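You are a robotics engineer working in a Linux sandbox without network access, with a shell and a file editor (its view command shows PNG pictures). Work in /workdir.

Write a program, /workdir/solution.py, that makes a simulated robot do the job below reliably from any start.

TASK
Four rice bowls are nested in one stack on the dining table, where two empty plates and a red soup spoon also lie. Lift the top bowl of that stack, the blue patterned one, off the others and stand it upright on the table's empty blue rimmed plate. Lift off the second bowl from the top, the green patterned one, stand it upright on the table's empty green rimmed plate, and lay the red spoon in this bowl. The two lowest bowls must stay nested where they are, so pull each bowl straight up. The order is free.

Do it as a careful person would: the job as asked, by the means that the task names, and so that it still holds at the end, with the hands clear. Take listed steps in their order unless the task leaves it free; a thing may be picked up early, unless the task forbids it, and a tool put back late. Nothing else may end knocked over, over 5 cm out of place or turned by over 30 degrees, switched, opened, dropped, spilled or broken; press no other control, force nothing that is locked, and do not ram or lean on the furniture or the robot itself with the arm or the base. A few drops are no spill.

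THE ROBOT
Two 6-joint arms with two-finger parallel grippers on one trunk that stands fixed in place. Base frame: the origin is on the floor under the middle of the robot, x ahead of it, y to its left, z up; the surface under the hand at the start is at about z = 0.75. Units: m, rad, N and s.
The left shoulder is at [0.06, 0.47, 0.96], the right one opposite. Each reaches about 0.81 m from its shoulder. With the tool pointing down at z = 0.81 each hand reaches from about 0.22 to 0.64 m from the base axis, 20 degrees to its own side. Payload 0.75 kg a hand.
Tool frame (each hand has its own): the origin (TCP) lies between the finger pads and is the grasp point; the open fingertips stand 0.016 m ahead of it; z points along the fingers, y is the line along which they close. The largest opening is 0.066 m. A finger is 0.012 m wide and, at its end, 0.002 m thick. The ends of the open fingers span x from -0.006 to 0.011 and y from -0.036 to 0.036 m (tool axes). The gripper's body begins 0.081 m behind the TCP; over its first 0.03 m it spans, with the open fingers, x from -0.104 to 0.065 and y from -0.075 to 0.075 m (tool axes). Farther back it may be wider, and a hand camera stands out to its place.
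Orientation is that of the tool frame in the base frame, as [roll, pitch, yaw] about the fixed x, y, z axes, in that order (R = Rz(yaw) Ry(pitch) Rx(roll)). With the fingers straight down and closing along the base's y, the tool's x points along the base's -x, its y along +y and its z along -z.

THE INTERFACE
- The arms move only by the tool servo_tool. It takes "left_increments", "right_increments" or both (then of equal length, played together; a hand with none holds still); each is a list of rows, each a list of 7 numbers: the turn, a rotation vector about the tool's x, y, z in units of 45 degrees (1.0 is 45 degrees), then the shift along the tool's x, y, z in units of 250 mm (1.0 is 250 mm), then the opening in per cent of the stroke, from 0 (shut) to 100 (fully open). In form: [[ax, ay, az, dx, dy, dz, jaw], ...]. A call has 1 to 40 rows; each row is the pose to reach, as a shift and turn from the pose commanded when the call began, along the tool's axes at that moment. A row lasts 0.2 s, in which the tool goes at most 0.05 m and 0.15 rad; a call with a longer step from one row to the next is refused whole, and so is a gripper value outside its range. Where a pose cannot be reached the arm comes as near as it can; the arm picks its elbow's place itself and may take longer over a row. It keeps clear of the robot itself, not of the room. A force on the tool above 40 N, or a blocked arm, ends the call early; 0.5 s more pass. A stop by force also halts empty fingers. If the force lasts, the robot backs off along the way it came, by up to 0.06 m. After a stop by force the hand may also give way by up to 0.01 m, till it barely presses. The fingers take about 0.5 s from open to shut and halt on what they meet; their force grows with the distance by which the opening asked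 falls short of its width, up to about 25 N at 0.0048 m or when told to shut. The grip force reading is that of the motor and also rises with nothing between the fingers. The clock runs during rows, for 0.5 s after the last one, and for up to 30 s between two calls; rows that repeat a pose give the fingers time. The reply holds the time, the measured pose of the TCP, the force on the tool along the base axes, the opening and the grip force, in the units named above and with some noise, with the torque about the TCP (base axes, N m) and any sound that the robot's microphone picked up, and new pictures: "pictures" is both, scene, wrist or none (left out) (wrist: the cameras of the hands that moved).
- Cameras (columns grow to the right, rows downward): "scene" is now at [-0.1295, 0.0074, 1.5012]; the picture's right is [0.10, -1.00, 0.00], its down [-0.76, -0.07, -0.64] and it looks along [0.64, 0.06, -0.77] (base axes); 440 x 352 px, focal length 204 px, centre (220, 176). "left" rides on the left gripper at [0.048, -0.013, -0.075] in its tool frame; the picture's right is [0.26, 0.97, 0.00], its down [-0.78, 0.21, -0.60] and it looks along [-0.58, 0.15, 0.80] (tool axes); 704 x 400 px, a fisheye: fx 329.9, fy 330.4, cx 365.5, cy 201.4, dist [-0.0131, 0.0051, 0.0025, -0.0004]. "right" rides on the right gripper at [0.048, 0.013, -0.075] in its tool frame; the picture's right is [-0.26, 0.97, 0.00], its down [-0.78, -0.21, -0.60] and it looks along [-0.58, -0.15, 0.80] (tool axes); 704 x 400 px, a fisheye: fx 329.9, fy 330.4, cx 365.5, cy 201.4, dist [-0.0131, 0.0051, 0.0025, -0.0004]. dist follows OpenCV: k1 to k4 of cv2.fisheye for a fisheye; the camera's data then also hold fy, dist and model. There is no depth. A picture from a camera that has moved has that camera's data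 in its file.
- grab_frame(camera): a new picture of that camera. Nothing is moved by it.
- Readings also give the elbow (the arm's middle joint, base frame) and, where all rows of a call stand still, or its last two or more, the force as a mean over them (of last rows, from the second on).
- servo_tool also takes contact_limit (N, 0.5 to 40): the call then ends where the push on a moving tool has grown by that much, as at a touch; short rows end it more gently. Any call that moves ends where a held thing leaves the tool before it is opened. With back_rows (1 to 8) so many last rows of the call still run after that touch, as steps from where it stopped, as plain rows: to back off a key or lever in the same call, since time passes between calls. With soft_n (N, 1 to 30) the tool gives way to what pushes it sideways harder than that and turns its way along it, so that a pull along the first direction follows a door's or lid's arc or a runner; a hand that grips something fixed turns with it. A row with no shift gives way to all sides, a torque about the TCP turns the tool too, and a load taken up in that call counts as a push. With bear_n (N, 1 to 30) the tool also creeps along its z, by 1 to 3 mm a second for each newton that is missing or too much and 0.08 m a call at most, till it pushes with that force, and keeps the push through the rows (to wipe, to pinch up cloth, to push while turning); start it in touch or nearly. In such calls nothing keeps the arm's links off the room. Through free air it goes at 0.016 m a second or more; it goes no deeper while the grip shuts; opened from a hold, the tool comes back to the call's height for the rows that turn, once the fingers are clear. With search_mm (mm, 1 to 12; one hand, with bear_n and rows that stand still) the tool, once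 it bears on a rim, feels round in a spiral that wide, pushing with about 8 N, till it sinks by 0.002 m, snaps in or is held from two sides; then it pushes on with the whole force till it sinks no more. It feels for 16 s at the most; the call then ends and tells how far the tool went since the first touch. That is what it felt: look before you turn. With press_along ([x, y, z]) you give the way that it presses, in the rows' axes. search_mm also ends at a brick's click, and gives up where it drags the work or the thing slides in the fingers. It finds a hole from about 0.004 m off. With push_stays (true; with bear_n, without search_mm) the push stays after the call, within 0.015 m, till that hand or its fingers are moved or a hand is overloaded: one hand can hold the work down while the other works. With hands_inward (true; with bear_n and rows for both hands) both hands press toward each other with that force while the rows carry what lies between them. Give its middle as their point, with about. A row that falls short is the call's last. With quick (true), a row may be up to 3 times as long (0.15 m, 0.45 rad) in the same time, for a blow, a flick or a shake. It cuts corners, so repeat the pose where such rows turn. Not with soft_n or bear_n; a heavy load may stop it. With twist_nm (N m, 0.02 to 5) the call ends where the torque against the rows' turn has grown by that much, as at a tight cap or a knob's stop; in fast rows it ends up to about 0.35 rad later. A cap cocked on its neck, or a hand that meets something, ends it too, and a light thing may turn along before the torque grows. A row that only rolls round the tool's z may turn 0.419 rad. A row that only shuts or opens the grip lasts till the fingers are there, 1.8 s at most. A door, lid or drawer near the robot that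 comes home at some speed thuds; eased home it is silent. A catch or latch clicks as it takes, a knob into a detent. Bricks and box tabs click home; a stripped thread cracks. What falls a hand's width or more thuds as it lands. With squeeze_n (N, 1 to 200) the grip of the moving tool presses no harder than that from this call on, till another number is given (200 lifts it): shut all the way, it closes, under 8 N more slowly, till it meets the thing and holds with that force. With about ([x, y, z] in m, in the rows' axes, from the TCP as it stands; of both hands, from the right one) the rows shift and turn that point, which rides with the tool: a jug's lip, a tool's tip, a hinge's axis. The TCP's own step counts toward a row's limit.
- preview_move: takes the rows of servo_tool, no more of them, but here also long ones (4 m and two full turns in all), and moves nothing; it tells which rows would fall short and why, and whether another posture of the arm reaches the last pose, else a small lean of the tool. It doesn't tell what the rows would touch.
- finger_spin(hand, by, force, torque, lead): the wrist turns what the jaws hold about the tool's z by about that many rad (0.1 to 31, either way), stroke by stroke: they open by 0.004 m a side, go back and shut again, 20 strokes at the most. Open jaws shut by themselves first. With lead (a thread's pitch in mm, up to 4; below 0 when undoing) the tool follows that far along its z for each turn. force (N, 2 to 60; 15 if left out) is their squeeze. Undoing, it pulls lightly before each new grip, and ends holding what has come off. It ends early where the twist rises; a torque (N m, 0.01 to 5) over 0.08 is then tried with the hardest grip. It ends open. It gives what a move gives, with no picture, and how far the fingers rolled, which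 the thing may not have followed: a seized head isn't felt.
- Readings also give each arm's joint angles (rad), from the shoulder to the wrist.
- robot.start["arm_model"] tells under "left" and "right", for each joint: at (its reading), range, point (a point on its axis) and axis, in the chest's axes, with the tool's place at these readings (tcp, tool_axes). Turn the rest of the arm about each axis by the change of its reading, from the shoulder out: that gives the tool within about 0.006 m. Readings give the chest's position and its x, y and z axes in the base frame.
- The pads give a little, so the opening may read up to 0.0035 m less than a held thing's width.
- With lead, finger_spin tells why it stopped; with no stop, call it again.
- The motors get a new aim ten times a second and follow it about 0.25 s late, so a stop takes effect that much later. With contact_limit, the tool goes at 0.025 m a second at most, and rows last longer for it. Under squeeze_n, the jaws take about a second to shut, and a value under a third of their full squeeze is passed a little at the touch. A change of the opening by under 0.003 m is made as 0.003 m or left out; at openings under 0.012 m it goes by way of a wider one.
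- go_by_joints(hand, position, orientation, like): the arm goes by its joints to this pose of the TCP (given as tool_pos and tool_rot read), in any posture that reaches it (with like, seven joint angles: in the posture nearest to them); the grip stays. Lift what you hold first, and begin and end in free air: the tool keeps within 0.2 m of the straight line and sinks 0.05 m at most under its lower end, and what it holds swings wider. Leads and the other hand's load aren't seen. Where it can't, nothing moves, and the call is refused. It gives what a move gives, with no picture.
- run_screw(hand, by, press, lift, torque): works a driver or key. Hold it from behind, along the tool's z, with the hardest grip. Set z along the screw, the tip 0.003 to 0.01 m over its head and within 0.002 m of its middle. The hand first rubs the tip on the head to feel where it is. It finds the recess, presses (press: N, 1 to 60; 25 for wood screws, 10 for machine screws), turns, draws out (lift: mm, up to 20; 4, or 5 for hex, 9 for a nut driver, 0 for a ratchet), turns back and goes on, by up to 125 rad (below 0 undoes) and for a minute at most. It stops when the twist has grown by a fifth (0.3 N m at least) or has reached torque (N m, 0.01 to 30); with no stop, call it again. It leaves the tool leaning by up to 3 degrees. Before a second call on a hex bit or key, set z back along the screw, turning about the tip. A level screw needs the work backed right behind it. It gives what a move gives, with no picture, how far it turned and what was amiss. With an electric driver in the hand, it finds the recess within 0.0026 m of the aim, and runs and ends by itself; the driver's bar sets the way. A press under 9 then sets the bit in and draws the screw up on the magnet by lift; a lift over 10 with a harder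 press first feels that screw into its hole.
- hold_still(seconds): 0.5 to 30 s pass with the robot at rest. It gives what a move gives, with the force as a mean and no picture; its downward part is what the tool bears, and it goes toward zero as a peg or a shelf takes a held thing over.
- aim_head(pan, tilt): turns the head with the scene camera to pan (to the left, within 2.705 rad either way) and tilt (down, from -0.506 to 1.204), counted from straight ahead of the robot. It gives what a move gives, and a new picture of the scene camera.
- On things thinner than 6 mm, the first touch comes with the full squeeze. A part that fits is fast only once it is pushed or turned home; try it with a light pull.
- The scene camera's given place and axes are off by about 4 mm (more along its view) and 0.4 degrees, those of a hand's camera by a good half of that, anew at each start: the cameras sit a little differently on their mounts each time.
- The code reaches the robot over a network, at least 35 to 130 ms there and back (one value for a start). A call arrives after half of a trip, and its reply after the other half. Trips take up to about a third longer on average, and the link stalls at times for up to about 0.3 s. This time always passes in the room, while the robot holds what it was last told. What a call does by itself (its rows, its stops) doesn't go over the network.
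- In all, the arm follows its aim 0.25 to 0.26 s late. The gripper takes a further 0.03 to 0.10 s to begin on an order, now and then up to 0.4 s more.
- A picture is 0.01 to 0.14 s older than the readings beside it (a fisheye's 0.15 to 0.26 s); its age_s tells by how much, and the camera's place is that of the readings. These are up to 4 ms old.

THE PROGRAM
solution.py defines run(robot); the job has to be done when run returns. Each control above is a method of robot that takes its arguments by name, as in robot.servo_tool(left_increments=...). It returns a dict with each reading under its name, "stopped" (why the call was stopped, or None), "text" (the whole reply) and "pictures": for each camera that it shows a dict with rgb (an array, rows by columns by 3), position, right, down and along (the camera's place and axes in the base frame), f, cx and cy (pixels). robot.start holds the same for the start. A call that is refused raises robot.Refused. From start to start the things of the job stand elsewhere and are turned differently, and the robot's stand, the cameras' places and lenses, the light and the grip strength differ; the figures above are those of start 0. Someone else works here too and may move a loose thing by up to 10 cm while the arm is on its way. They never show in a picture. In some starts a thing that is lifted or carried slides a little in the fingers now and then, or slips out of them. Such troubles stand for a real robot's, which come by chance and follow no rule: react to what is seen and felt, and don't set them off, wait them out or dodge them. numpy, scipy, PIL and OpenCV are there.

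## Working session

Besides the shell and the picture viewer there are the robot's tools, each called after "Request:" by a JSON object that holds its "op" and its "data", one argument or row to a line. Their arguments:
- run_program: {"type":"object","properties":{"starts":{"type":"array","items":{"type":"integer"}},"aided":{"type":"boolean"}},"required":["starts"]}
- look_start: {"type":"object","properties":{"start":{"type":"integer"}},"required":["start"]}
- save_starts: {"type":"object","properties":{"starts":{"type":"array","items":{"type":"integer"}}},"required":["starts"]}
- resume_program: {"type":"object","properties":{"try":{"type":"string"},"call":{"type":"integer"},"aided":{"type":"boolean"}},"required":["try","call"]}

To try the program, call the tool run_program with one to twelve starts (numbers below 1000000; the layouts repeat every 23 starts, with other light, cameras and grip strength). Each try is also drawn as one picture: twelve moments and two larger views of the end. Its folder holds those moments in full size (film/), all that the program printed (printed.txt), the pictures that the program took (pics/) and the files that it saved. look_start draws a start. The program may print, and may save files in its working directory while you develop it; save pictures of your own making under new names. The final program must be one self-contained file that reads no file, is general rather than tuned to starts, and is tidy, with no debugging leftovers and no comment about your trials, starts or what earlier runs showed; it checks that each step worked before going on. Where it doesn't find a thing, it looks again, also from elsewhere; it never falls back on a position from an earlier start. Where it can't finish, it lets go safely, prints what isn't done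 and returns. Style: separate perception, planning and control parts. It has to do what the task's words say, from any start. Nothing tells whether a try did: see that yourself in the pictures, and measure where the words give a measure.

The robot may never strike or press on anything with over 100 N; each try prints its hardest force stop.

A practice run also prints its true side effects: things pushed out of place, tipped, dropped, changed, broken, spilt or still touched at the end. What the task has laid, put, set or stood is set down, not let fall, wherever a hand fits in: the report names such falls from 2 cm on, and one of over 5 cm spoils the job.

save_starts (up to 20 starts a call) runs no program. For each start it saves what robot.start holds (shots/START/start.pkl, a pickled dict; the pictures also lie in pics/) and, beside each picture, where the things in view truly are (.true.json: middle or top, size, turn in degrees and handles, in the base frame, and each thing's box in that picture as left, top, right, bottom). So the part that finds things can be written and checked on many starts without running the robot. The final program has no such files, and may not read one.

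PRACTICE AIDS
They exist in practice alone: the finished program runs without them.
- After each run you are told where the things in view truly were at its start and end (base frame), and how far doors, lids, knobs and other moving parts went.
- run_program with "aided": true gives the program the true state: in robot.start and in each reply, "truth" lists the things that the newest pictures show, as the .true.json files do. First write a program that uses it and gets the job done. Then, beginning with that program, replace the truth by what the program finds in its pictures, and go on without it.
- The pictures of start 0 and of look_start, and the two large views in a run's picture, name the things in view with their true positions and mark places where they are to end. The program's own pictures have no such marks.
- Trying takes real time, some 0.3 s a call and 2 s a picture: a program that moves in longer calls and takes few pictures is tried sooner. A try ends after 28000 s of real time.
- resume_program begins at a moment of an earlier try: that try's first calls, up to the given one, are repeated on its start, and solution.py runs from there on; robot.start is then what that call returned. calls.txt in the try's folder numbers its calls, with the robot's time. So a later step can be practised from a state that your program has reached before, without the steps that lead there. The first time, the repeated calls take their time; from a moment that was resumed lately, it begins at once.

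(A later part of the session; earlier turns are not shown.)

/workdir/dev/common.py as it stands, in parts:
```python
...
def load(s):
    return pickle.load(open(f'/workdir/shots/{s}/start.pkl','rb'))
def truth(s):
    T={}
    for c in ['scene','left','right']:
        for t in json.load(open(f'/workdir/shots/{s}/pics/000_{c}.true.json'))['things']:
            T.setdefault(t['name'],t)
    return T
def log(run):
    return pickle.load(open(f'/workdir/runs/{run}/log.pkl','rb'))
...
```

```bash
cd /workdir; ls; ls dev src runs; cat src/p0.py src/p1.py
```

```text
dev
pics
runs
shots
solution.py
src
start0
dev:
a1.py
a2.py
a3.py
a4.py
a5.py
common.py
e1.py
e2.py
e3.py
e4.py
fing.py
fing2.py
fing3.py
fm_left.png
fm_right.png
geo.py
kin.py
lib0.py
sc0.png
sc1.png
v.png
w0.png
w1.png

runs:
003_start0
004_start22
005_start0
005_start13
005_start2
005_start22
006_start0
007_start0
007_start13
007_start2
007_start7

src:
p0.py
p1.py
p2.py
import cv2
import numpy as np
from scipy.ndimage import gaussian_filter1d, map_coordinates
from scipy.spatial.transform import Rotation

TABLE_Z = 0.75
UP = np.array([0.0, 0.0, 1.0])

BOWL_RADIUS = 0.0567
BOWL_HEIGHT = 0.0567
BOWL_PITCH = 0.0106
BOWL_BODY = ((0.054, 0.046), (0.0505, 0.034), (0.046, 0.022), (0.036, 0.013), (0.024, 0.0))
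PLATE_RADIUS = 0.0797
PLATE_HEIGHT = 0.0205
FINGER_TIP = 0.016
MAX_OPENING = 0.066


# ======================================================================================
# Geometry
# ======================================================================================

def turn(rotvec):
    """Rotation matrix of a rotation vector."""
    return cv2.Rodrigues(np.array(rotvec, dtype=float))[0]


def rotvec_of(matrix):
    return Rotation.from_matrix(matrix).as_rotvec()


def unit(vector):
    vector = np.asarray(vector, dtype=float)
    return vector / np.maximum(np.linalg.norm(vector, axis=-1, keepdims=True), 1e-12)


def heading(angle):
    """Level unit vector at this angle from the base's x."""
    return np.array([np.cos(angle), np.sin(angle), 0.0])


def bearing(vector):
    return np.arctan2(vector[1], vector[0])


def level_distance(a, b):
    return float(np.hypot(a[0] - b[0], a[1] - b[1]))


def nearest_rotation(matrix):
    u, _, v = np.linalg.svd(np.asarray(matrix, dtype=float))
    return u @ v


def circle(radius, height, count=120):
    angle = np.arange(count) * 2 * np.pi / count
    return np.column_stack([radius * np.cos(angle), radius * np.sin(angle), np.full(count, height)])


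class Pose:
    """A frame: its origin p and its axes, the columns of R."""

    def __init__(self, p=(0.0, 0.0, 0.0), R=None):
        self.p = np.array(p, dtype=float)
        self.R = np.eye(3) if R is None else np.array(R, dtype=float)

    def __matmul__(self, other):
        return Pose(self.p + self.R @ other.p, self.R @ other.R)

    def inverse(self):
        return Pose(-self.R.T @ self.p, self.R.T)

    def to_outer(self, points):
        return np.asarray(points) @ self.R.T + self.p

    def to_inner(self, points):
        return (np.asarray(points) - self.p) @ self.R

    def shifted(self, shift):
        return Pose(self.p + shift, self.R)

    def nudged(self, twist):
        """Shifted by twist[:3] and turned about its own origin by twist[3:], in outer axes."""
        return Pose(self.p + twist[:3], turn(twist[3:]) @ self.R)

    def twist_to(self, other):
        return np.concatenate([other.p - self.p, rotvec_of(other.R @ self.R.T)])


class Lens:
    """Pinhole or fisheye projection of one picture."""

    def __init__(self, picture):
        self.focal = np.array([picture["f"], picture.get("fy", picture["f"])])
        self.centre = np.array([picture["cx"], picture["cy"]], dtype=float)
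        self.dist = np.array(picture["dist"]) if picture.get("model") == "fisheye" else None
        if self.dist is None:
            self.centre -= 0.5

    def _stretch(self, angle):
        k, a2 = self.dist, angle * angle
        return 1 + a2 * (k[0] + a2 * (k[1] + a2 * (k[2] + a2 * k[3])))

    def pixels(self, points):
        if self.dist is None:
            return points[..., :2] / np.maximum(points[..., 2:], 1e-6) * self.focal + self.centre
        off_axis = np.hypot(points[..., 0], points[..., 1]) + 1e-12
        angle = np.minimum(np.arctan2(off_axis, points[..., 2]), 1.6)
        scale = angle * self._stretch(angle) / off_axis
        return points[..., :2] * scale[..., None] * self.focal + self.centre

    def rays(self, pixels):
        flat = (np.asarray(pixels, dtype=float) - self.centre) / self.focal
        if self.dist is None:
            return unit(np.concatenate([flat, np.ones_like(flat[..., :1])], axis=-1))
        stretched = np.linalg.norm(flat, axis=-1, keepdims=True) + 1e-12
        angle = stretched
        for _ in range(5):
            angle = stretched / self._stretch(angle)
        return np.concatenate([flat * np.sin(angle) / stretched, np.cos(angle)], axis=-1)


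class Kinematics:
    """One arm's chain of joints, as the robot describes it at the start."""

    def __init__(self, start, side):
        model = start["arm_model"][side]
        chest = Pose(start["chest position"], nearest_rotation(np.array(start["chest axes"]).T))
        self.moving = [i for i, axis in enumerate(model["axis"]) if np.any(axis)]
        self.home = np.array(model["at"])[self.moving]
        self.limits = np.array(model["range"])[self.moving]
        self.points = chest.to_outer(np.array(model["point"])[self.moving])
        self.axes = unit(np.array(model["axis"])[self.moving]) @ chest.R.T
        self.tool = chest @ Pose(model["tcp"], nearest_rotation(np.array(model["tool_axes"]).T))
        self.shoulder = self.points[1]

    def chain(self, joints):
        """The tool's pose, and a point on each joint's axis with that axis."""
        R, shift = np.eye(3), np.zeros(3)
        points, axes = np.empty((6, 3)), np.empty((6, 3))
        for i in range(6):
            points[i], axes[i] = R @ self.points[i] + shift, R @ self.axes[i]
            R = R @ turn(self.axes[i] * (joints[i] - self.home[i]))
            shift = points[i] - R @ self.points[i]
        return Pose(shift, R) @ self.tool, points, axes

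    def forward(self, joints):
        return self.chain(joints)[0]

    def jacobian(self, joints):
        tool, points, axes = self.chain(joints)
        return tool, np.vstack([np.cross(axes, tool.p - points).T, axes.T])

    def inverse(self, goal, seed):
        """Joints near the seed that give this pose, or None."""
        joints = np.array(seed, dtype=float)
        for _ in range(40):
            tool, J = self.jacobian(joints)
            error = tool.twist_to(goal)
            if np.abs(error).max() < 2e-5:
                return joints
            step = np.linalg.solve(J.T @ J + 1e-5 * np.eye(6), J.T @ error)
            joints = joints + step * min(1.0, 0.4 / np.abs(step).max())
            joints = np.clip(joints, self.limits[:, 0], self.limits[:, 1])
        return None
```

```bash
cd /workdir; cat src/p2.py; cat dev/common.py dev/lib0.py dev/e4.py dev/a5.py
```

```text
# ======================================================================================
# Perception: edges and fitting
# ======================================================================================

def sample(image, pixels, outside=0.0, order=1):
    return map_coordinates(image, [pixels[..., 1], pixels[..., 0]], order=order, cval=outside)


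def falling_edges(image, hidden, pixels, normals, reach, least):
    """Where the image falls most steeply along each normal, and whether that edge is usable."""
    offsets = np.arange(-reach - 2.0, reach + 2.01, 0.5)
    probes = pixels[:, None] + normals[:, None] * offsets[None, :, None]
    fall = -2 * gaussian_filter1d(sample(image, probes), 1.6, axis=1, order=1)
    fall[sample(hidden, probes, outside=1, order=0) > 0] = 0
    fall[:, :3] = fall[:, -3:] = 0
    rows = np.arange(len(pixels))
    best = np.clip(fall.argmax(axis=1), 1, len(offsets) - 2)
    before, peak, after = fall[rows, best - 1], fall[rows, best], fall[rows, best + 1]
    found = (peak > least) & (before > 0) & (after > 0)
    offset = offsets[best] + 0.25 * (before - after) / np.minimum(before - 2 * peak + after, -1e-6)
    return pixels + normals * np.where(found, offset, 0.0)[:, None], found


def robust_fit(misfit, start, sigma, scale, noise=1.0, rounds=5):
    """Least squares with Cauchy weights on misfit(x), and a zero-mean prior of this sigma on x."""
    x, sigma = np.array(start, dtype=float), np.asarray(sigma, dtype=float)
    hessian = np.eye(len(x))
    for _ in range(rounds):
        residual = misfit(x)
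        J = np.column_stack([(misfit(x + 1e-3 * step) - residual) / 1e-3 for step in np.diag(sigma)])
        weight = 1 / (1 + (residual / scale) ** 2) / noise ** 2
        hessian = J.T @ (J * weight[:, None]) + np.eye(len(x))
        x = x - sigma * np.linalg.solve(hessian, J.T @ (weight * residual) + x / sigma)
    return x, np.linalg.inv(hessian) * np.outer(sigma, sigma)


class Shot:
    """A picture with its lens and the camera's pose as far as it is known."""

    def __init__(self, picture, camera=None):
        self.rgb = np.asarray(picture["rgb"])
        self.lens = Lens(picture)
        axes = np.column_stack([picture["right"], picture["down"], picture["along"]])
        self.camera = camera or Pose(picture["position"], nearest_rotation(axes))
        self.hidden = self._border()
        colour = self.rgb.astype(np.float32)
        # China is neutral and wood is warm, in light and in shade alike.
        self.paleness = np.minimum(colour[..., 2] - colour[..., 0], 10.0)

    def _border(self):
        rows, columns = self.rgb.shape[:2]
        hidden = np.ones((rows, columns), np.uint8)
        hidden[3:-3, 3:-3] = 0
        if self.lens.dist is not None:
            v, u = np.mgrid[:rows, :columns]
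            hidden[np.hypot(u - self.lens.centre[0], v - self.lens.centre[1]) > 355] = 1
        return hidden

    def project(self, points, camera=None):
        return self.lens.pixels((camera or self.camera).to_inner(points))

    def on_plane(self, pixels, z):
        """Where the rays of these pixels meet the level plane at z."""
        rays = self.lens.rays(pixels) @ self.camera.R.T
        return self.camera.p + rays * (z - self.camera.p[2]) / np.minimum(rays[..., 2:], -1e-3)

    def sees(self, pixels):
        return sample(self.hidden, pixels, outside=1, order=0) == 0


# ======================================================================================
# Perception: the hand camera's seat on the gripper
# ======================================================================================

def finger_outline(opening):
    """Points on the straight edges of both fingertips in the tool frame, and their tangents."""
    half = opening / 2
    edges = (((0.0090, half - 0.0002, 0.016), (-0.0006, half - 0.0002, 0.016), 0.25, 0.75, 8),
             ((-0.0006, half - 0.0002, 0.016), (-0.0161, half + 0.0037, -0.030), 0.06, 1.0, 24),
             ((0.0164, half + 0.0172, -0.020), (0.0090, half + 0.0022, 0.016), 0.0, 0.92, 24))
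    points, tangents = [], []
    for start, end, first, last, count in edges:
        span = np.subtract(end, start)
        points.append(start + span * np.linspace(first, last, count)[:, None])
        tangents.append(np.tile(unit(span), (count, 1)))
    points, tangents, mirror = np.vstack(points), np.vstack(tangents), np.array([1, -1, 1])
    return np.vstack([points, points * mirror]), np.vstack([tangents, -tangents * mirror])


def locate_hand_camera(picture, tool, opening):
    """The camera's pose in the tool frame, corrected by where the open fingers appear."""
    shot = Shot(picture)
    told = tool.inverse() @ shot.camera
    darkness = -np.sqrt(shot.rgb.max(axis=2).astype(np.float32))
    points, tangents = finger_outline(opening)
    x = np.zeros(4)
    for reach in (18, 10, 5, 3):
        pixels = shot.project(points, told.shifted(x[:3]))
        along = unit(shot.project(points + 1e-4 * tangents, told.shifted(x[:3])) - pixels)
        normals = np.column_stack([-along[:, 1], along[:, 0]])
        edges, found = falling_edges(darkness, shot.hidden, pixels, normals, reach, 0.6)

        def misfit(x):
            gap = shot.project(points[found], told.shifted(x[:3])) - edges[found]
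            return np.sum(gap * normals[found], axis=1) - x[3]

        x, _ = robust_fit(misfit, x, [0.003, 0.003, 0.003, 0.3], max(0.4, reach / 6))
    return told.shifted(x[:3]), float(np.sum(np.abs(misfit(x)) < 0.8)) / len(points)


# ======================================================================================
# Perception: round things
# ======================================================================================

class Round:
    """A plate, a bowl or a stack of bowls: circles about one axis, with the origin at the foot."""

    def __init__(self, foot, rims, body=()):
        self.pose = Pose(foot)
        self.rims, self.body = list(rims), list(body)

    @property
    def radius(self):
        return self.rims[-1][0]

    @property
    def top(self):
        return self.pose.to_outer([0.0, 0.0, self.rims[-1][1]])

    def covers(self, eye, points, margin, but=None):
        """Whether the lines of sight from the eye through these points pass through the thing."""
        eye, points = self.pose.to_inner(eye), self.pose.to_inner(points)
        rays = points - eye
        covered = np.zeros(len(points), bool)
        for ring in self.rims + self.body:
            if ring != but:
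                travel = (ring[1] - eye[2]) / np.minimum(rays[:, 2:], -1e-6)
                covered |= np.linalg.norm(eye[:2] + rays[:, :2] * travel, axis=1) < ring[0] + margin
        return covered

    def outline(self, shot, others):
        """The rim points that stand out against the table, with their pixels and outward normals."""
        parts = []
        for rim in self.rims:
            local = circle(*rim)
            points = self.pose.to_outer(local)
            pixels = shot.project(points)
            along = unit(np.roll(pixels, -1, axis=0) - np.roll(pixels, 1, axis=0))
            normals = np.column_stack([along[:, 1], -along[:, 0]])
            normals *= np.sign(np.sum(normals * (pixels - pixels.mean(axis=0))))
            free = shot.sees(pixels) & ~self.covers(shot.camera.p, points, 0.0, but=rim)
            for other in others:
                free &= ~other.covers(shot.camera.p, points, 0.003)
            parts.append((local[free], pixels[free], normals[free]))
        return [np.vstack(part) for part in zip(*parts)]


def plate_at(xy):
    return Round([xy[0], xy[1], TABLE_Z], [(PLATE_RADIUS, PLATE_HEIGHT)])


def bowls_at(xy, count, foot_z=TABLE_Z):
    rims = [(BOWL_RADIUS, BOWL_HEIGHT + k * BOWL_PITCH) for k in range(count)]
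    return Round([xy[0], xy[1], foot_z], rims, BOWL_BODY)
import pickle, json, numpy as np, cv2
def load(s):
    return pickle.load(open(f'/workdir/shots/{s}/start.pkl','rb'))
def truth(s):
    T={}
    for c in ['scene','left','right']:
        for t in json.load(open(f'/workdir/shots/{s}/pics/000_{c}.true.json'))['things']:
            T.setdefault(t['name'],t)
    return T
def log(run):
    return pickle.load(open(f'/workdir/runs/{run}/log.pkl','rb'))
def sheet(ims,cols,name='v.png',scale=1.0,labels=None):
    ims=[np.ascontiguousarray(i) for i in ims]
    if scale!=1: ims=[cv2.resize(i,None,fx=scale,fy=scale,interpolation=cv2.INTER_AREA if scale<1 else cv2.INTER_CUBIC) for i in ims]
    H=max(i.shape[0] for i in ims); W=max(i.shape[1] for i in ims)
    ims=[cv2.copyMakeBorder(i,0,H-i.shape[0],0,W-i.shape[1],0) for i in ims]
    if labels:
        for i,l in zip(ims,labels): cv2.putText(i,str(l),(4,14),0,0.5,(0,0,0),3); cv2.putText(i,str(l),(4,14),0,0.5,(255,255,0),1)
    while len(ims)%cols: ims.append(np.zeros_like(ims[0]))
    M=np.vstack([np.hstack(ims[i:i+cols]) for i in range(0,len(ims),cols)])
    cv2.imwrite('/workdir/dev/'+name,M[...,::-1])
import numpy as np, pickle, time
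from scipy.spatial.transform import Rotation as Rot
def rpy(v): return Rot.from_euler('xyz', v).as_matrix()
def Rz(a): return Rot.from_euler('z', a).as_matrix()
def Ry(a): return Rot.from_euler('y', a).as_matrix()
def Rx(a): return Rot.from_euler('x', a).as_matrix()
DOWN = np.diag([-1.0, 1.0, -1.0])
LOG = []
class Arm:
    def __init__(s, robot, side):
        s.robot, s.side = robot, side
        s.read(robot.start); s.jaw = 100
    def read(s, r):
        s.r = r
        s.p = np.array(r[s.side + '_tool_pos']); s.R = rpy(r[s.side + '_tool_rot'])
        s.f = np.array(r[s.side + '_wrist_force']); s.open = r[s.side + '_opening']; s.gf = r[s.side + '_gripper_force']
        s.q = np.array(r[s.side + '_joint angles'])
    def rel(s, dp, rv=(0, 0, 0), jaw=None, step=0.03, rstep=0.12, hold=1, tag='', **kw):
        if jaw is not None: s.jaw = jaw
        dp = np.array(dp, float); rv = np.array(rv, float)
        n = int(max(1, np.ceil(np.linalg.norm(dp) / step), np.ceil(np.linalg.norm(rv) / rstep)))
        rows = [list(rv * k / n / (np.pi / 4)) + list(dp * k / n / 0.25) + [s.jaw] for k in range(1, n + 1)]
        rows += [rows[-1]] * hold
        rows = [[float(x) for x in r] for r in rows]
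        r = s.robot.servo_tool(**{s.side + '_increments': rows}, **kw)
        s.read(r); r['tag'] = tag; r['side'] = s.side; LOG.append(r)
        r['rows'] = rows
        return r
    def go(s, p, R=None, **kw):
        R = s.R if R is None else R
        return s.rel(s.R.T @ (np.array(p) - s.p), Rot.from_matrix(s.R.T @ R).as_rotvec(), **kw)
def dump():
    pickle.dump(LOG, open('log.pkl', 'wb'))
def grasp_R(side, az, tilt):
    a = np.array([np.cos(az), np.sin(az), 0.0]); Z = np.array([0, 0, 1.0])
    z = -np.cos(tilt) * Z - np.sin(tilt) * a
    y = (np.cos(tilt) * a - np.sin(tilt) * Z) * (1 if side == 'left' else -1)
    return np.column_stack([np.cross(y, z), y, z]), a
SH = {'left': np.array([0.06, 0.47, 0.96]), 'right': np.array([0.06, -0.47, 0.96])}
def truth(r):
    return {t['name']: t for t in r['truth']}
import pickle
def tool_of(r,side): return Pose(r[side+'_tool_pos'],Rotation.from_euler('xyz',r[side+'_tool_rot']).as_matrix())
def grasp_R(side, az, tilt):
    a = heading(az); z = -np.cos(tilt) * UP - np.sin(tilt) * a
    y = (np.cos(tilt) * a - np.sin(tilt) * UP) * (1 if side == 'left' else -1)
    return np.column_stack([np.cross(y, z), y, z])
def run(robot):
    OUT=[]
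    for side in ('left','right'):
        K=Kinematics(robot.start,side); S={'cmd':tool_of(robot.start,side)}; S['qc']=K.inverse(S['cmd'],K.home)
        def goq(qc,tag,n=None,hold=1):
            n=n or int(np.ceil(np.abs(qc-S['qc']).max()/0.04)); rows=[]
            for k in range(1,n+1):
                d=S['cmd'].inverse()@K.forward(S['qc']+(qc-S['qc'])*k/n); rows.append([float(v) for v in np.r_[rotvec_of(d.R)/(np.pi/4),d.p/.25,100]])
            r=robot.servo_tool(**{side+'_increments':rows+rows[-1:]*hold}); S['cmd']=K.forward(qc); S['qc']=qc
            q=K.inverse(tool_of(r,side),qc); OUT.append((side,tag,qc,q,r['stopped']))
        sg=1 if side=='left' else -1
        for c in (np.array([.42,.01,.95]),np.array([.42,.17*sg,.92])):
            az=bearing(K.shoulder-c); q0=K.inverse(Pose(c+.056*heading(az),grasp_R(side,az,.26)),S['qc'])
            goq(q0,'go'); A=np.array([.03,.06,-.04,.03,.04,.03])
            for i in range(2):
                goq(q0-A,'-',4); goq(q0+A,'+',4)
        goq(K.inverse(Pose([.3,.33*sg,1.03],np.diag([-1.,1,-1])),S['qc']),'park')
    pickle.dump(OUT,open('log.pkl','wb'))
from common import *
exec(''.join(open(f'../src/p{i}.py').read() for i in range(3)))
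np.set_printoptions(precision=1,suppress=True,linewidth=180)
def tool_of(r,side): return Pose(r[side+'_tool_pos'],Rotation.from_euler('xyz',r[side+'_tool_rot']).as_matrix())
def mask(shot):
    d=cv2.morphologyEx((shot.rgb.max(2)<75).astype(np.uint8),cv2.MORPH_OPEN,np.ones((5,5))); shot.hidden|=cv2.dilate(d,np.ones((7,7)))
def fit(shot,things,reaches=(25,14,8,4,2.5),free=False):
    c0=shot.camera; x=np.zeros(7+2*len(things)); P0=[t.pose for t in things]
    for reach in reaches:
        O=[]
        for t in things:
            loc,px,n=t.outline(shot,[o for o in things if o is not t]); e,ok=falling_edges(shot.paleness,shot.hidden,px,n,reach,5); O.append((loc[ok],e[ok],n[ok]))
        def mis(x):
            c=c0.nudged(x[:6]); return np.concatenate([np.sum((shot.project(p.to_outer(l)+[x[7+2*i],x[8+2*i],0],c)-e)*n,1)+x[6] for i,(p,(l,e,n)) in enumerate(zip(P0,O))])
        x,C=robust_fit(mis,x,[.02]*3+[.08]*3+[.4]+[.01 if free else .0003]*(2*len(things)),max(.5,reach/6))
        shot.camera=c0.nudged(x[:6])
        for i,t in enumerate(things): t.pose=P0[i].shifted([x[7+2*i],x[8+2*i],0])
    return x,C,mis(x),O
def things_of(T,n=4): return [bowls_at(T['brown blessing rice bowl']['centre'],n),plate_at(T['blue rimmed side plate']['centre']),plate_at(T['green rimmed side plate']['centre'])]
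def draw(shot,things,O):
    im=shot.rgb.copy()
    for t,(l,e,n) in zip(things,O):
        for p in shot.project(t.pose.to_outer(l)): cv2.circle(im,tuple(int(round(v*8)) for v in p),8,(255,0,255),-1,cv2.LINE_AA,3)
    return im
if __name__=='__main__':
  ims=[]
  for s in [0,2,13,22]:
    L=log(f'005_start{s}')
    for side in ['right','left']:
      seat,q=locate_hand_camera(L[0]['pictures'][side],tool_of(L[0],side),0.066); K=Kinematics(L[0],side); print(s,side,seat.p*1e3,'%.2f'%q)
      corr=Pose()
      for r in L:
        if side in r['pictures'] and (r.get('side')==side or r['tag']=='start') and r['tag'] not in('jaw40','jaw0','h30','h10'):
            tool=tool_of(r,side); shot=Shot(r['pictures'][side],tool@corr@seat); mask(shot); th=things_of(truth(s))
            x,C,res,O=fit(shot,th); true=shot.camera@seat.inverse(); corr=tool.inverse()@true; tw=tool.twist_to(true)
            q=np.array(r[side+'_joint angles'])[K.moving]; dq=np.linalg.solve(K.jacobian(q)[1],tw)
            print('  ',r['tag'].ljust(7),'mm',tw[:3]*1e3,'deg',np.degrees(tw[3:]),'dq',np.degrees(dq),'bias %.2f res %.2f'%(x[6],np.median(abs(res))),[len(o[0]) for o in O])
            if r['tag']=='h10b' and s in (13,22): ims.append(draw(shot,th,O))
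  sheet(ims,2)
```

```bash
cd /workdir/dev; cat > a6.py <<'E'
from common import *
np.set_printoptions(precision=1,suppress=True,linewidth=180)
for s in [0,13,2,7]:
    L=log(f'007_start{s}')
    i=0
    while i<len(L):
        if L[i][1]=='go':
            e=[(l[2]-l[3])*1e3 for l in L[i+1:i+5]]
            m=(e[0]+e[2])/2; p=(e[1]+e[3])/2
            print(s,L[i][0].ljust(5),'half',abs(p-m)/2,'centre',(p+m)/2,'rep',np.abs(e[1]-e[3]).max().round(1),'q',np.degrees(L[i][3]))
            i+=5
        else: i+=1
E
OMP_NUM_THREADS=1 python3 a6.py; python3 -c "
from common import *
s=load(0)
print(s['text'][:3000])
print(s['arm_model']['left'])"
```

```text
0 left  half [ 0.1 18.9  5.6  4.8  1.1  1.3] centre [ -0.9 -11.8   4.8   0.1  -5.1   1.3] rep 7.6 q [51.9 25.  75.9  0.  63.6 90. ]
0 left  half [ 3.5 18.2  8.   1.3  1.1  5.3] centre [ 0.7 -4.5 -3.  -4.4  2.7  2.4] rep 3.4 q [ 40.    8.2 109.9   0.3  48.3  89.8]
0 right half [ 2.1 21.1 12.9  0.8  7.8  5.3] centre [-0.2 -5.1 -4.9  1.7  1.4 -2. ] rep 6.6 q [53.2 28.2 70.3 -0.1 65.7 89.9]
0 right half [ 1.1 16.9 10.   6.4  5.3  0.5] centre [ 0.   1.2 -3.2 -4.1  0.4  1.4] rep 5.3 q [ 39.7   7.8 110.3   0.7  47.9  89.4]
13 left  half [ 3.4 19.3  8.4  1.9  5.   4.8] centre [ -2.5 -13.7   4.7   4.7  -5.6  -1. ] rep 18.0 q [51.9 25.3 76.5 -0.2 63.6 89.8]
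13 left  half [ 5.6 15.3  8.2  1.   3.9  5.1] centre [ 0.1 -2.6  0.9  2.  -4.4 -0.3] rep 10.9 q [ 40.3   8.1 109.9  -0.1  48.2  90.2]
13 right half [ 1.4 18.   4.   2.4  3.1  3. ] centre [-0.7 -9.   0.5 -0.6 -1.1 -1.2] rep 7.5 q [53.  28.3 70.9  0.2 66.  89.9]
13 right half [ 1.5 17.5  9.7  4.6  6.8  1.6] centre [ 0.3 -0.4 -6.4 -7.3  2.8  3.2] rep 8.4 q [ 39.7   8.1 110.2   0.6  47.8  89.5]
2 left  half [ 3.  16.9  3.1  4.   3.   6. ] centre [ -1.2 -10.9   4.5   3.2  -4.5  -1.8] rep 8.0 q [51.9 24.9 77.  -0.1 63.6 89.7]
2 left  half [ 0.  16.1  8.6  6.2  5.1  3.4] centre [-1.1 -2.8 -2.5 -0.7  2.3 -0.1] rep 6.2 q [ 40.2   8.  110.   -0.1  48.1  90.1]
2 right half [ 2.4 20.8 13.4  3.9  8.   3.7] centre [-0.1 -7.5  0.2 -0.4 -2.3  1.7] rep 5.1 q [53.1 28.3 70.4 -0.1 65.6 89.8]
2 right half [ 2.8 16.5 10.3  4.   6.7  0.4] centre [ 0.3 -2.1 -3.1 -3.4  0.5  0.1] rep 5.6 q [ 40.1   8.  110.    0.4  48.   89.8]
7 left  half [ 1.2 19.7 11.   4.5  6.6  0.6] centre [ 0.8 -8.7 -1.  -2.7 -2.5  2.1] rep 6.4 q [52.1 25.  75.8  0.2 63.8 89.5]
7 left  half [ 0.8 17.4  9.9  6.   6.3  3.1] centre [  0.   -6.7   1.2 -11.4  -2.5   7.1] rep 11.0 q [ 39.9   8.2 109.8   0.6  48.4  89.4]
7 right half [ 2.  19.5  7.1  3.9  2.5  2.5] centre [ 1.2 -6.6 -3.6  0.9  2.1 -0.4] rep 7.9 q [52.8 28.1 71.8  0.1 65.1 89.8]
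7 right half [ 4.  15.1  7.1  4.2  4.   2.7] centre [ 4.1 -1.  -0.2 -7.6 -0.3  8.2] rep 4.1 q [ 40.    7.7 110.3   0.4  47.8  89.9]
time: 0.0
left_tool_pos: [0.3164, 0.1595, 1.0763]
left_tool_rot: [3.131, -0.007, -3.141]
left_wrist_force: [-1.1, -0.4, -0.8]
left_wrist_torque: [-0.02, 0.02, -0.02]
left_opening: 0.066
left_gripper_force: 0.1
left_joint angles: [0.881, 0.161, 0.0, 1.312, 0.0, 1.681, 0.88]
left_elbow: [0.1279, 0.3882, 1.2469]
right_tool_pos: [0.3437, -0.0852, 1.0354]
right_tool_rot: [-3.129, -0.009, -3.14]
right_wrist_force: [-0.3, 0.8, 1.3]
right_wrist_torque: [-0.02, 0.05, 0.04]
right_opening: 0.066
right_gripper_force: 0.0
right_joint angles: [0.935, 0.442, 0.0, 1.03, 0.0, 1.684, 0.934]
right_elbow: [0.168, -0.3232, 1.2062]
chest position: [-0.0001, -0.0001, 0.9601]
chest axes: [[1.0, 0.0004, 0.0], [-0.0004, 1.0, 0.0], [0.0, 0.0, 1.0]]
head pan, tilt: [0.096, 0.873]
{'at': [0.88139, 0.1604, 0.0, 1.31231, -0.00087, 1.68093, 0.88], 'range': [[-3.05433, 3.05433], [-1.81514, 1.22173], [0.0, 0.0], [0.03491, 3.10669], [-3.05433, 3.05433], [-1.8326, 2.19911], [-3.05433, 3.05433]], 'point': [[0.06, 0.47, -0.048], [0.06, 0.47, 0.0], [0.06, 0.47, 0.0], [0.1279, 0.3877, 0.2866], [0.2545, 0.2341, 0.3062], [0.3178, 0.1573, 0.316], [0.3171, 0.1583, 0.2113]], 'axis': [[0.0, 0.0, -1.0], [0.7716, 0.6361, 0.0], [0.0, 0.0, 0.0], [0.7716, 0.6361, 0.0], [-0.633, 0.7679, -0.0979], [0.7716, 0.6362, 0.0009], [0.0069, -0.0098, 0.9999]], 'slides': [False, False, False, False, False, False, False], 'tcp': [0.3165, 0.1592, 0.1163], 'tool_axes': [[-1.0, 0.0005, 0.0062], [0.0006, 1.0, 0.0098], [-0.0062, 0.0098, -0.9999]]}
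```

```bash
cd /workdir/dev; python3 -c "
from common import *
for s in (0,5):
  T=truth(s)
  for k,v in T.items():
    if 'bowl' in k or 'plate' in k or 'spoon' in k: print(s,{a:b for a,b in v.items() if a not in('box',)})
"; ls ../runs/005_start0 ../runs/003_start0/pics; cat ../runs/006_start0/printed.txt | tail -40
```

```text
0 {'name': 'blue flower rice bowl', 'centre': [0.42, 0.01, 0.81], 'size': [0.114, 0.114, 0.057], 'yaw': 90.0, 'tilt': 0, 'foot_top_z': [0.782, 0.839]}
0 {'name': 'blue rimmed side plate', 'centre': [0.415, -0.155, 0.761], 'size': [0.16, 0.16, 0.021], 'yaw': 90.0, 'tilt': 0, 'foot_top_z': [0.75, 0.771]}
0 {'name': 'green flower rice bowl', 'centre': [0.42, 0.01, 0.789], 'size': [0.114, 0.114, 0.057], 'yaw': 90.0, 'tilt': 0, 'foot_top_z': [0.76, 0.818]}
0 {'name': 'green rimmed side plate', 'centre': [0.415, 0.18, 0.761], 'size': [0.16, 0.16, 0.021], 'yaw': 90.0, 'tilt': 0, 'foot_top_z': [0.75, 0.771]}
0 {'name': 'melamine soup spoon', 'centre': [0.571, 0.14, 0.763], 'size': [0.105, 0.028, 0.025], 'yaw': -90.0, 'tilt': 0, 'foot_top_z': [0.75, 0.775]}
0 {'name': 'red blessing rice bowl', 'centre': [0.42, 0.01, 0.8], 'size': [0.114, 0.114, 0.057], 'yaw': 90.0, 'tilt': 0, 'foot_top_z': [0.771, 0.828]}
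0 {'name': 'brown blessing rice bowl', 'centre': [0.42, 0.01, 0.779], 'size': [0.114, 0.114, 0.057], 'yaw': 90.0, 'tilt': 0, 'foot_top_z': [0.75, 0.807]}
0 {'name': 'china soup spoon', 'centre': [0.428, -0.26, 0.763], 'size': [0.105, 0.028, 0.025], 'yaw': -180.0, 'tilt': 0, 'foot_top_z': [0.75, 0.775]}
5 {'name': 'blue flower rice bowl', 'centre': [0.42, 0.01, 0.81], 'size': [0.114, 0.114, 0.057], 'yaw': 90.0, 'tilt': 0, 'foot_top_z': [0.782, 0.839]}
5 {'name': 'blue rimmed side plate', 'centre': [0.415, -0.155, 0.761], 'size': [0.16, 0.16, 0.021], 'yaw': 90.0, 'tilt': 0, 'foot_top_z': [0.75, 0.771]}
5 {'name': 'green flower rice bowl', 'centre': [0.42, 0.01, 0.789], 'size': [0.114, 0.114, 0.057], 'yaw': 90.0, 'tilt': 0, 'foot_top_z': [0.76, 0.818]}
5 {'name': 'green rimmed side plate', 'centre': [0.447, 0.182, 0.761], 'size': [0.16, 0.16, 0.021], 'yaw': 83.0, 'tilt': 0, 'foot_top_z': [0.75, 0.771]}
5 {'name': 'melamine soup spoon', 'centre': [0.535, 0.012, 0.763], 'size': [0.105, 0.028, 0.025], 'yaw': -106.0, 'tilt': 0, 'foot_top_z': [0.75, 0.775]}
5 {'name': 'red blessing rice bowl', 'centre': [0.42, 0.01, 0.8], 'size': [0.114, 0.114, 0.057], 'yaw': 90.0, 'tilt': 0, 'foot_top_z': [0.771, 0.828]}
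5 {'name': 'brown blessing rice bowl', 'centre': [0.42, 0.01, 0.779], 'size': [0.114, 0.114, 0.057], 'yaw': 90.0, 'tilt': 0, 'foot_top_z': [0.75, 0.807]}
5 {'name': 'china soup spoon', 'centre': [0.428, -0.26, 0.763], 'size': [0.105, 0.028, 0.025], 'yaw': -180.0, 'tilt': 0, 'foot_top_z': [0.75, 0.775]}
../runs/003_start0/pics:
000_left.json
000_left.png
000_right.json
000_right.png
000_scene.json
000_scene.png
002_right.json
002_right.png
002_scene.json
002_scene.png
003_right.json
003_right.png
003_scene.json
003_scene.png
004_right.json
004_right.png
004_scene.json
004_scene.png
005_right.json
005_right.png
005_scene.json
005_scene.png
006_right.json
006_right.png
006_scene.json
006_scene.png
007_right.json
007_right.png
007_scene.json
007_scene.png

../runs/005_start0:
calls.txt
film
film.png
log.pkl
pics
printed.txt
solution.py
```

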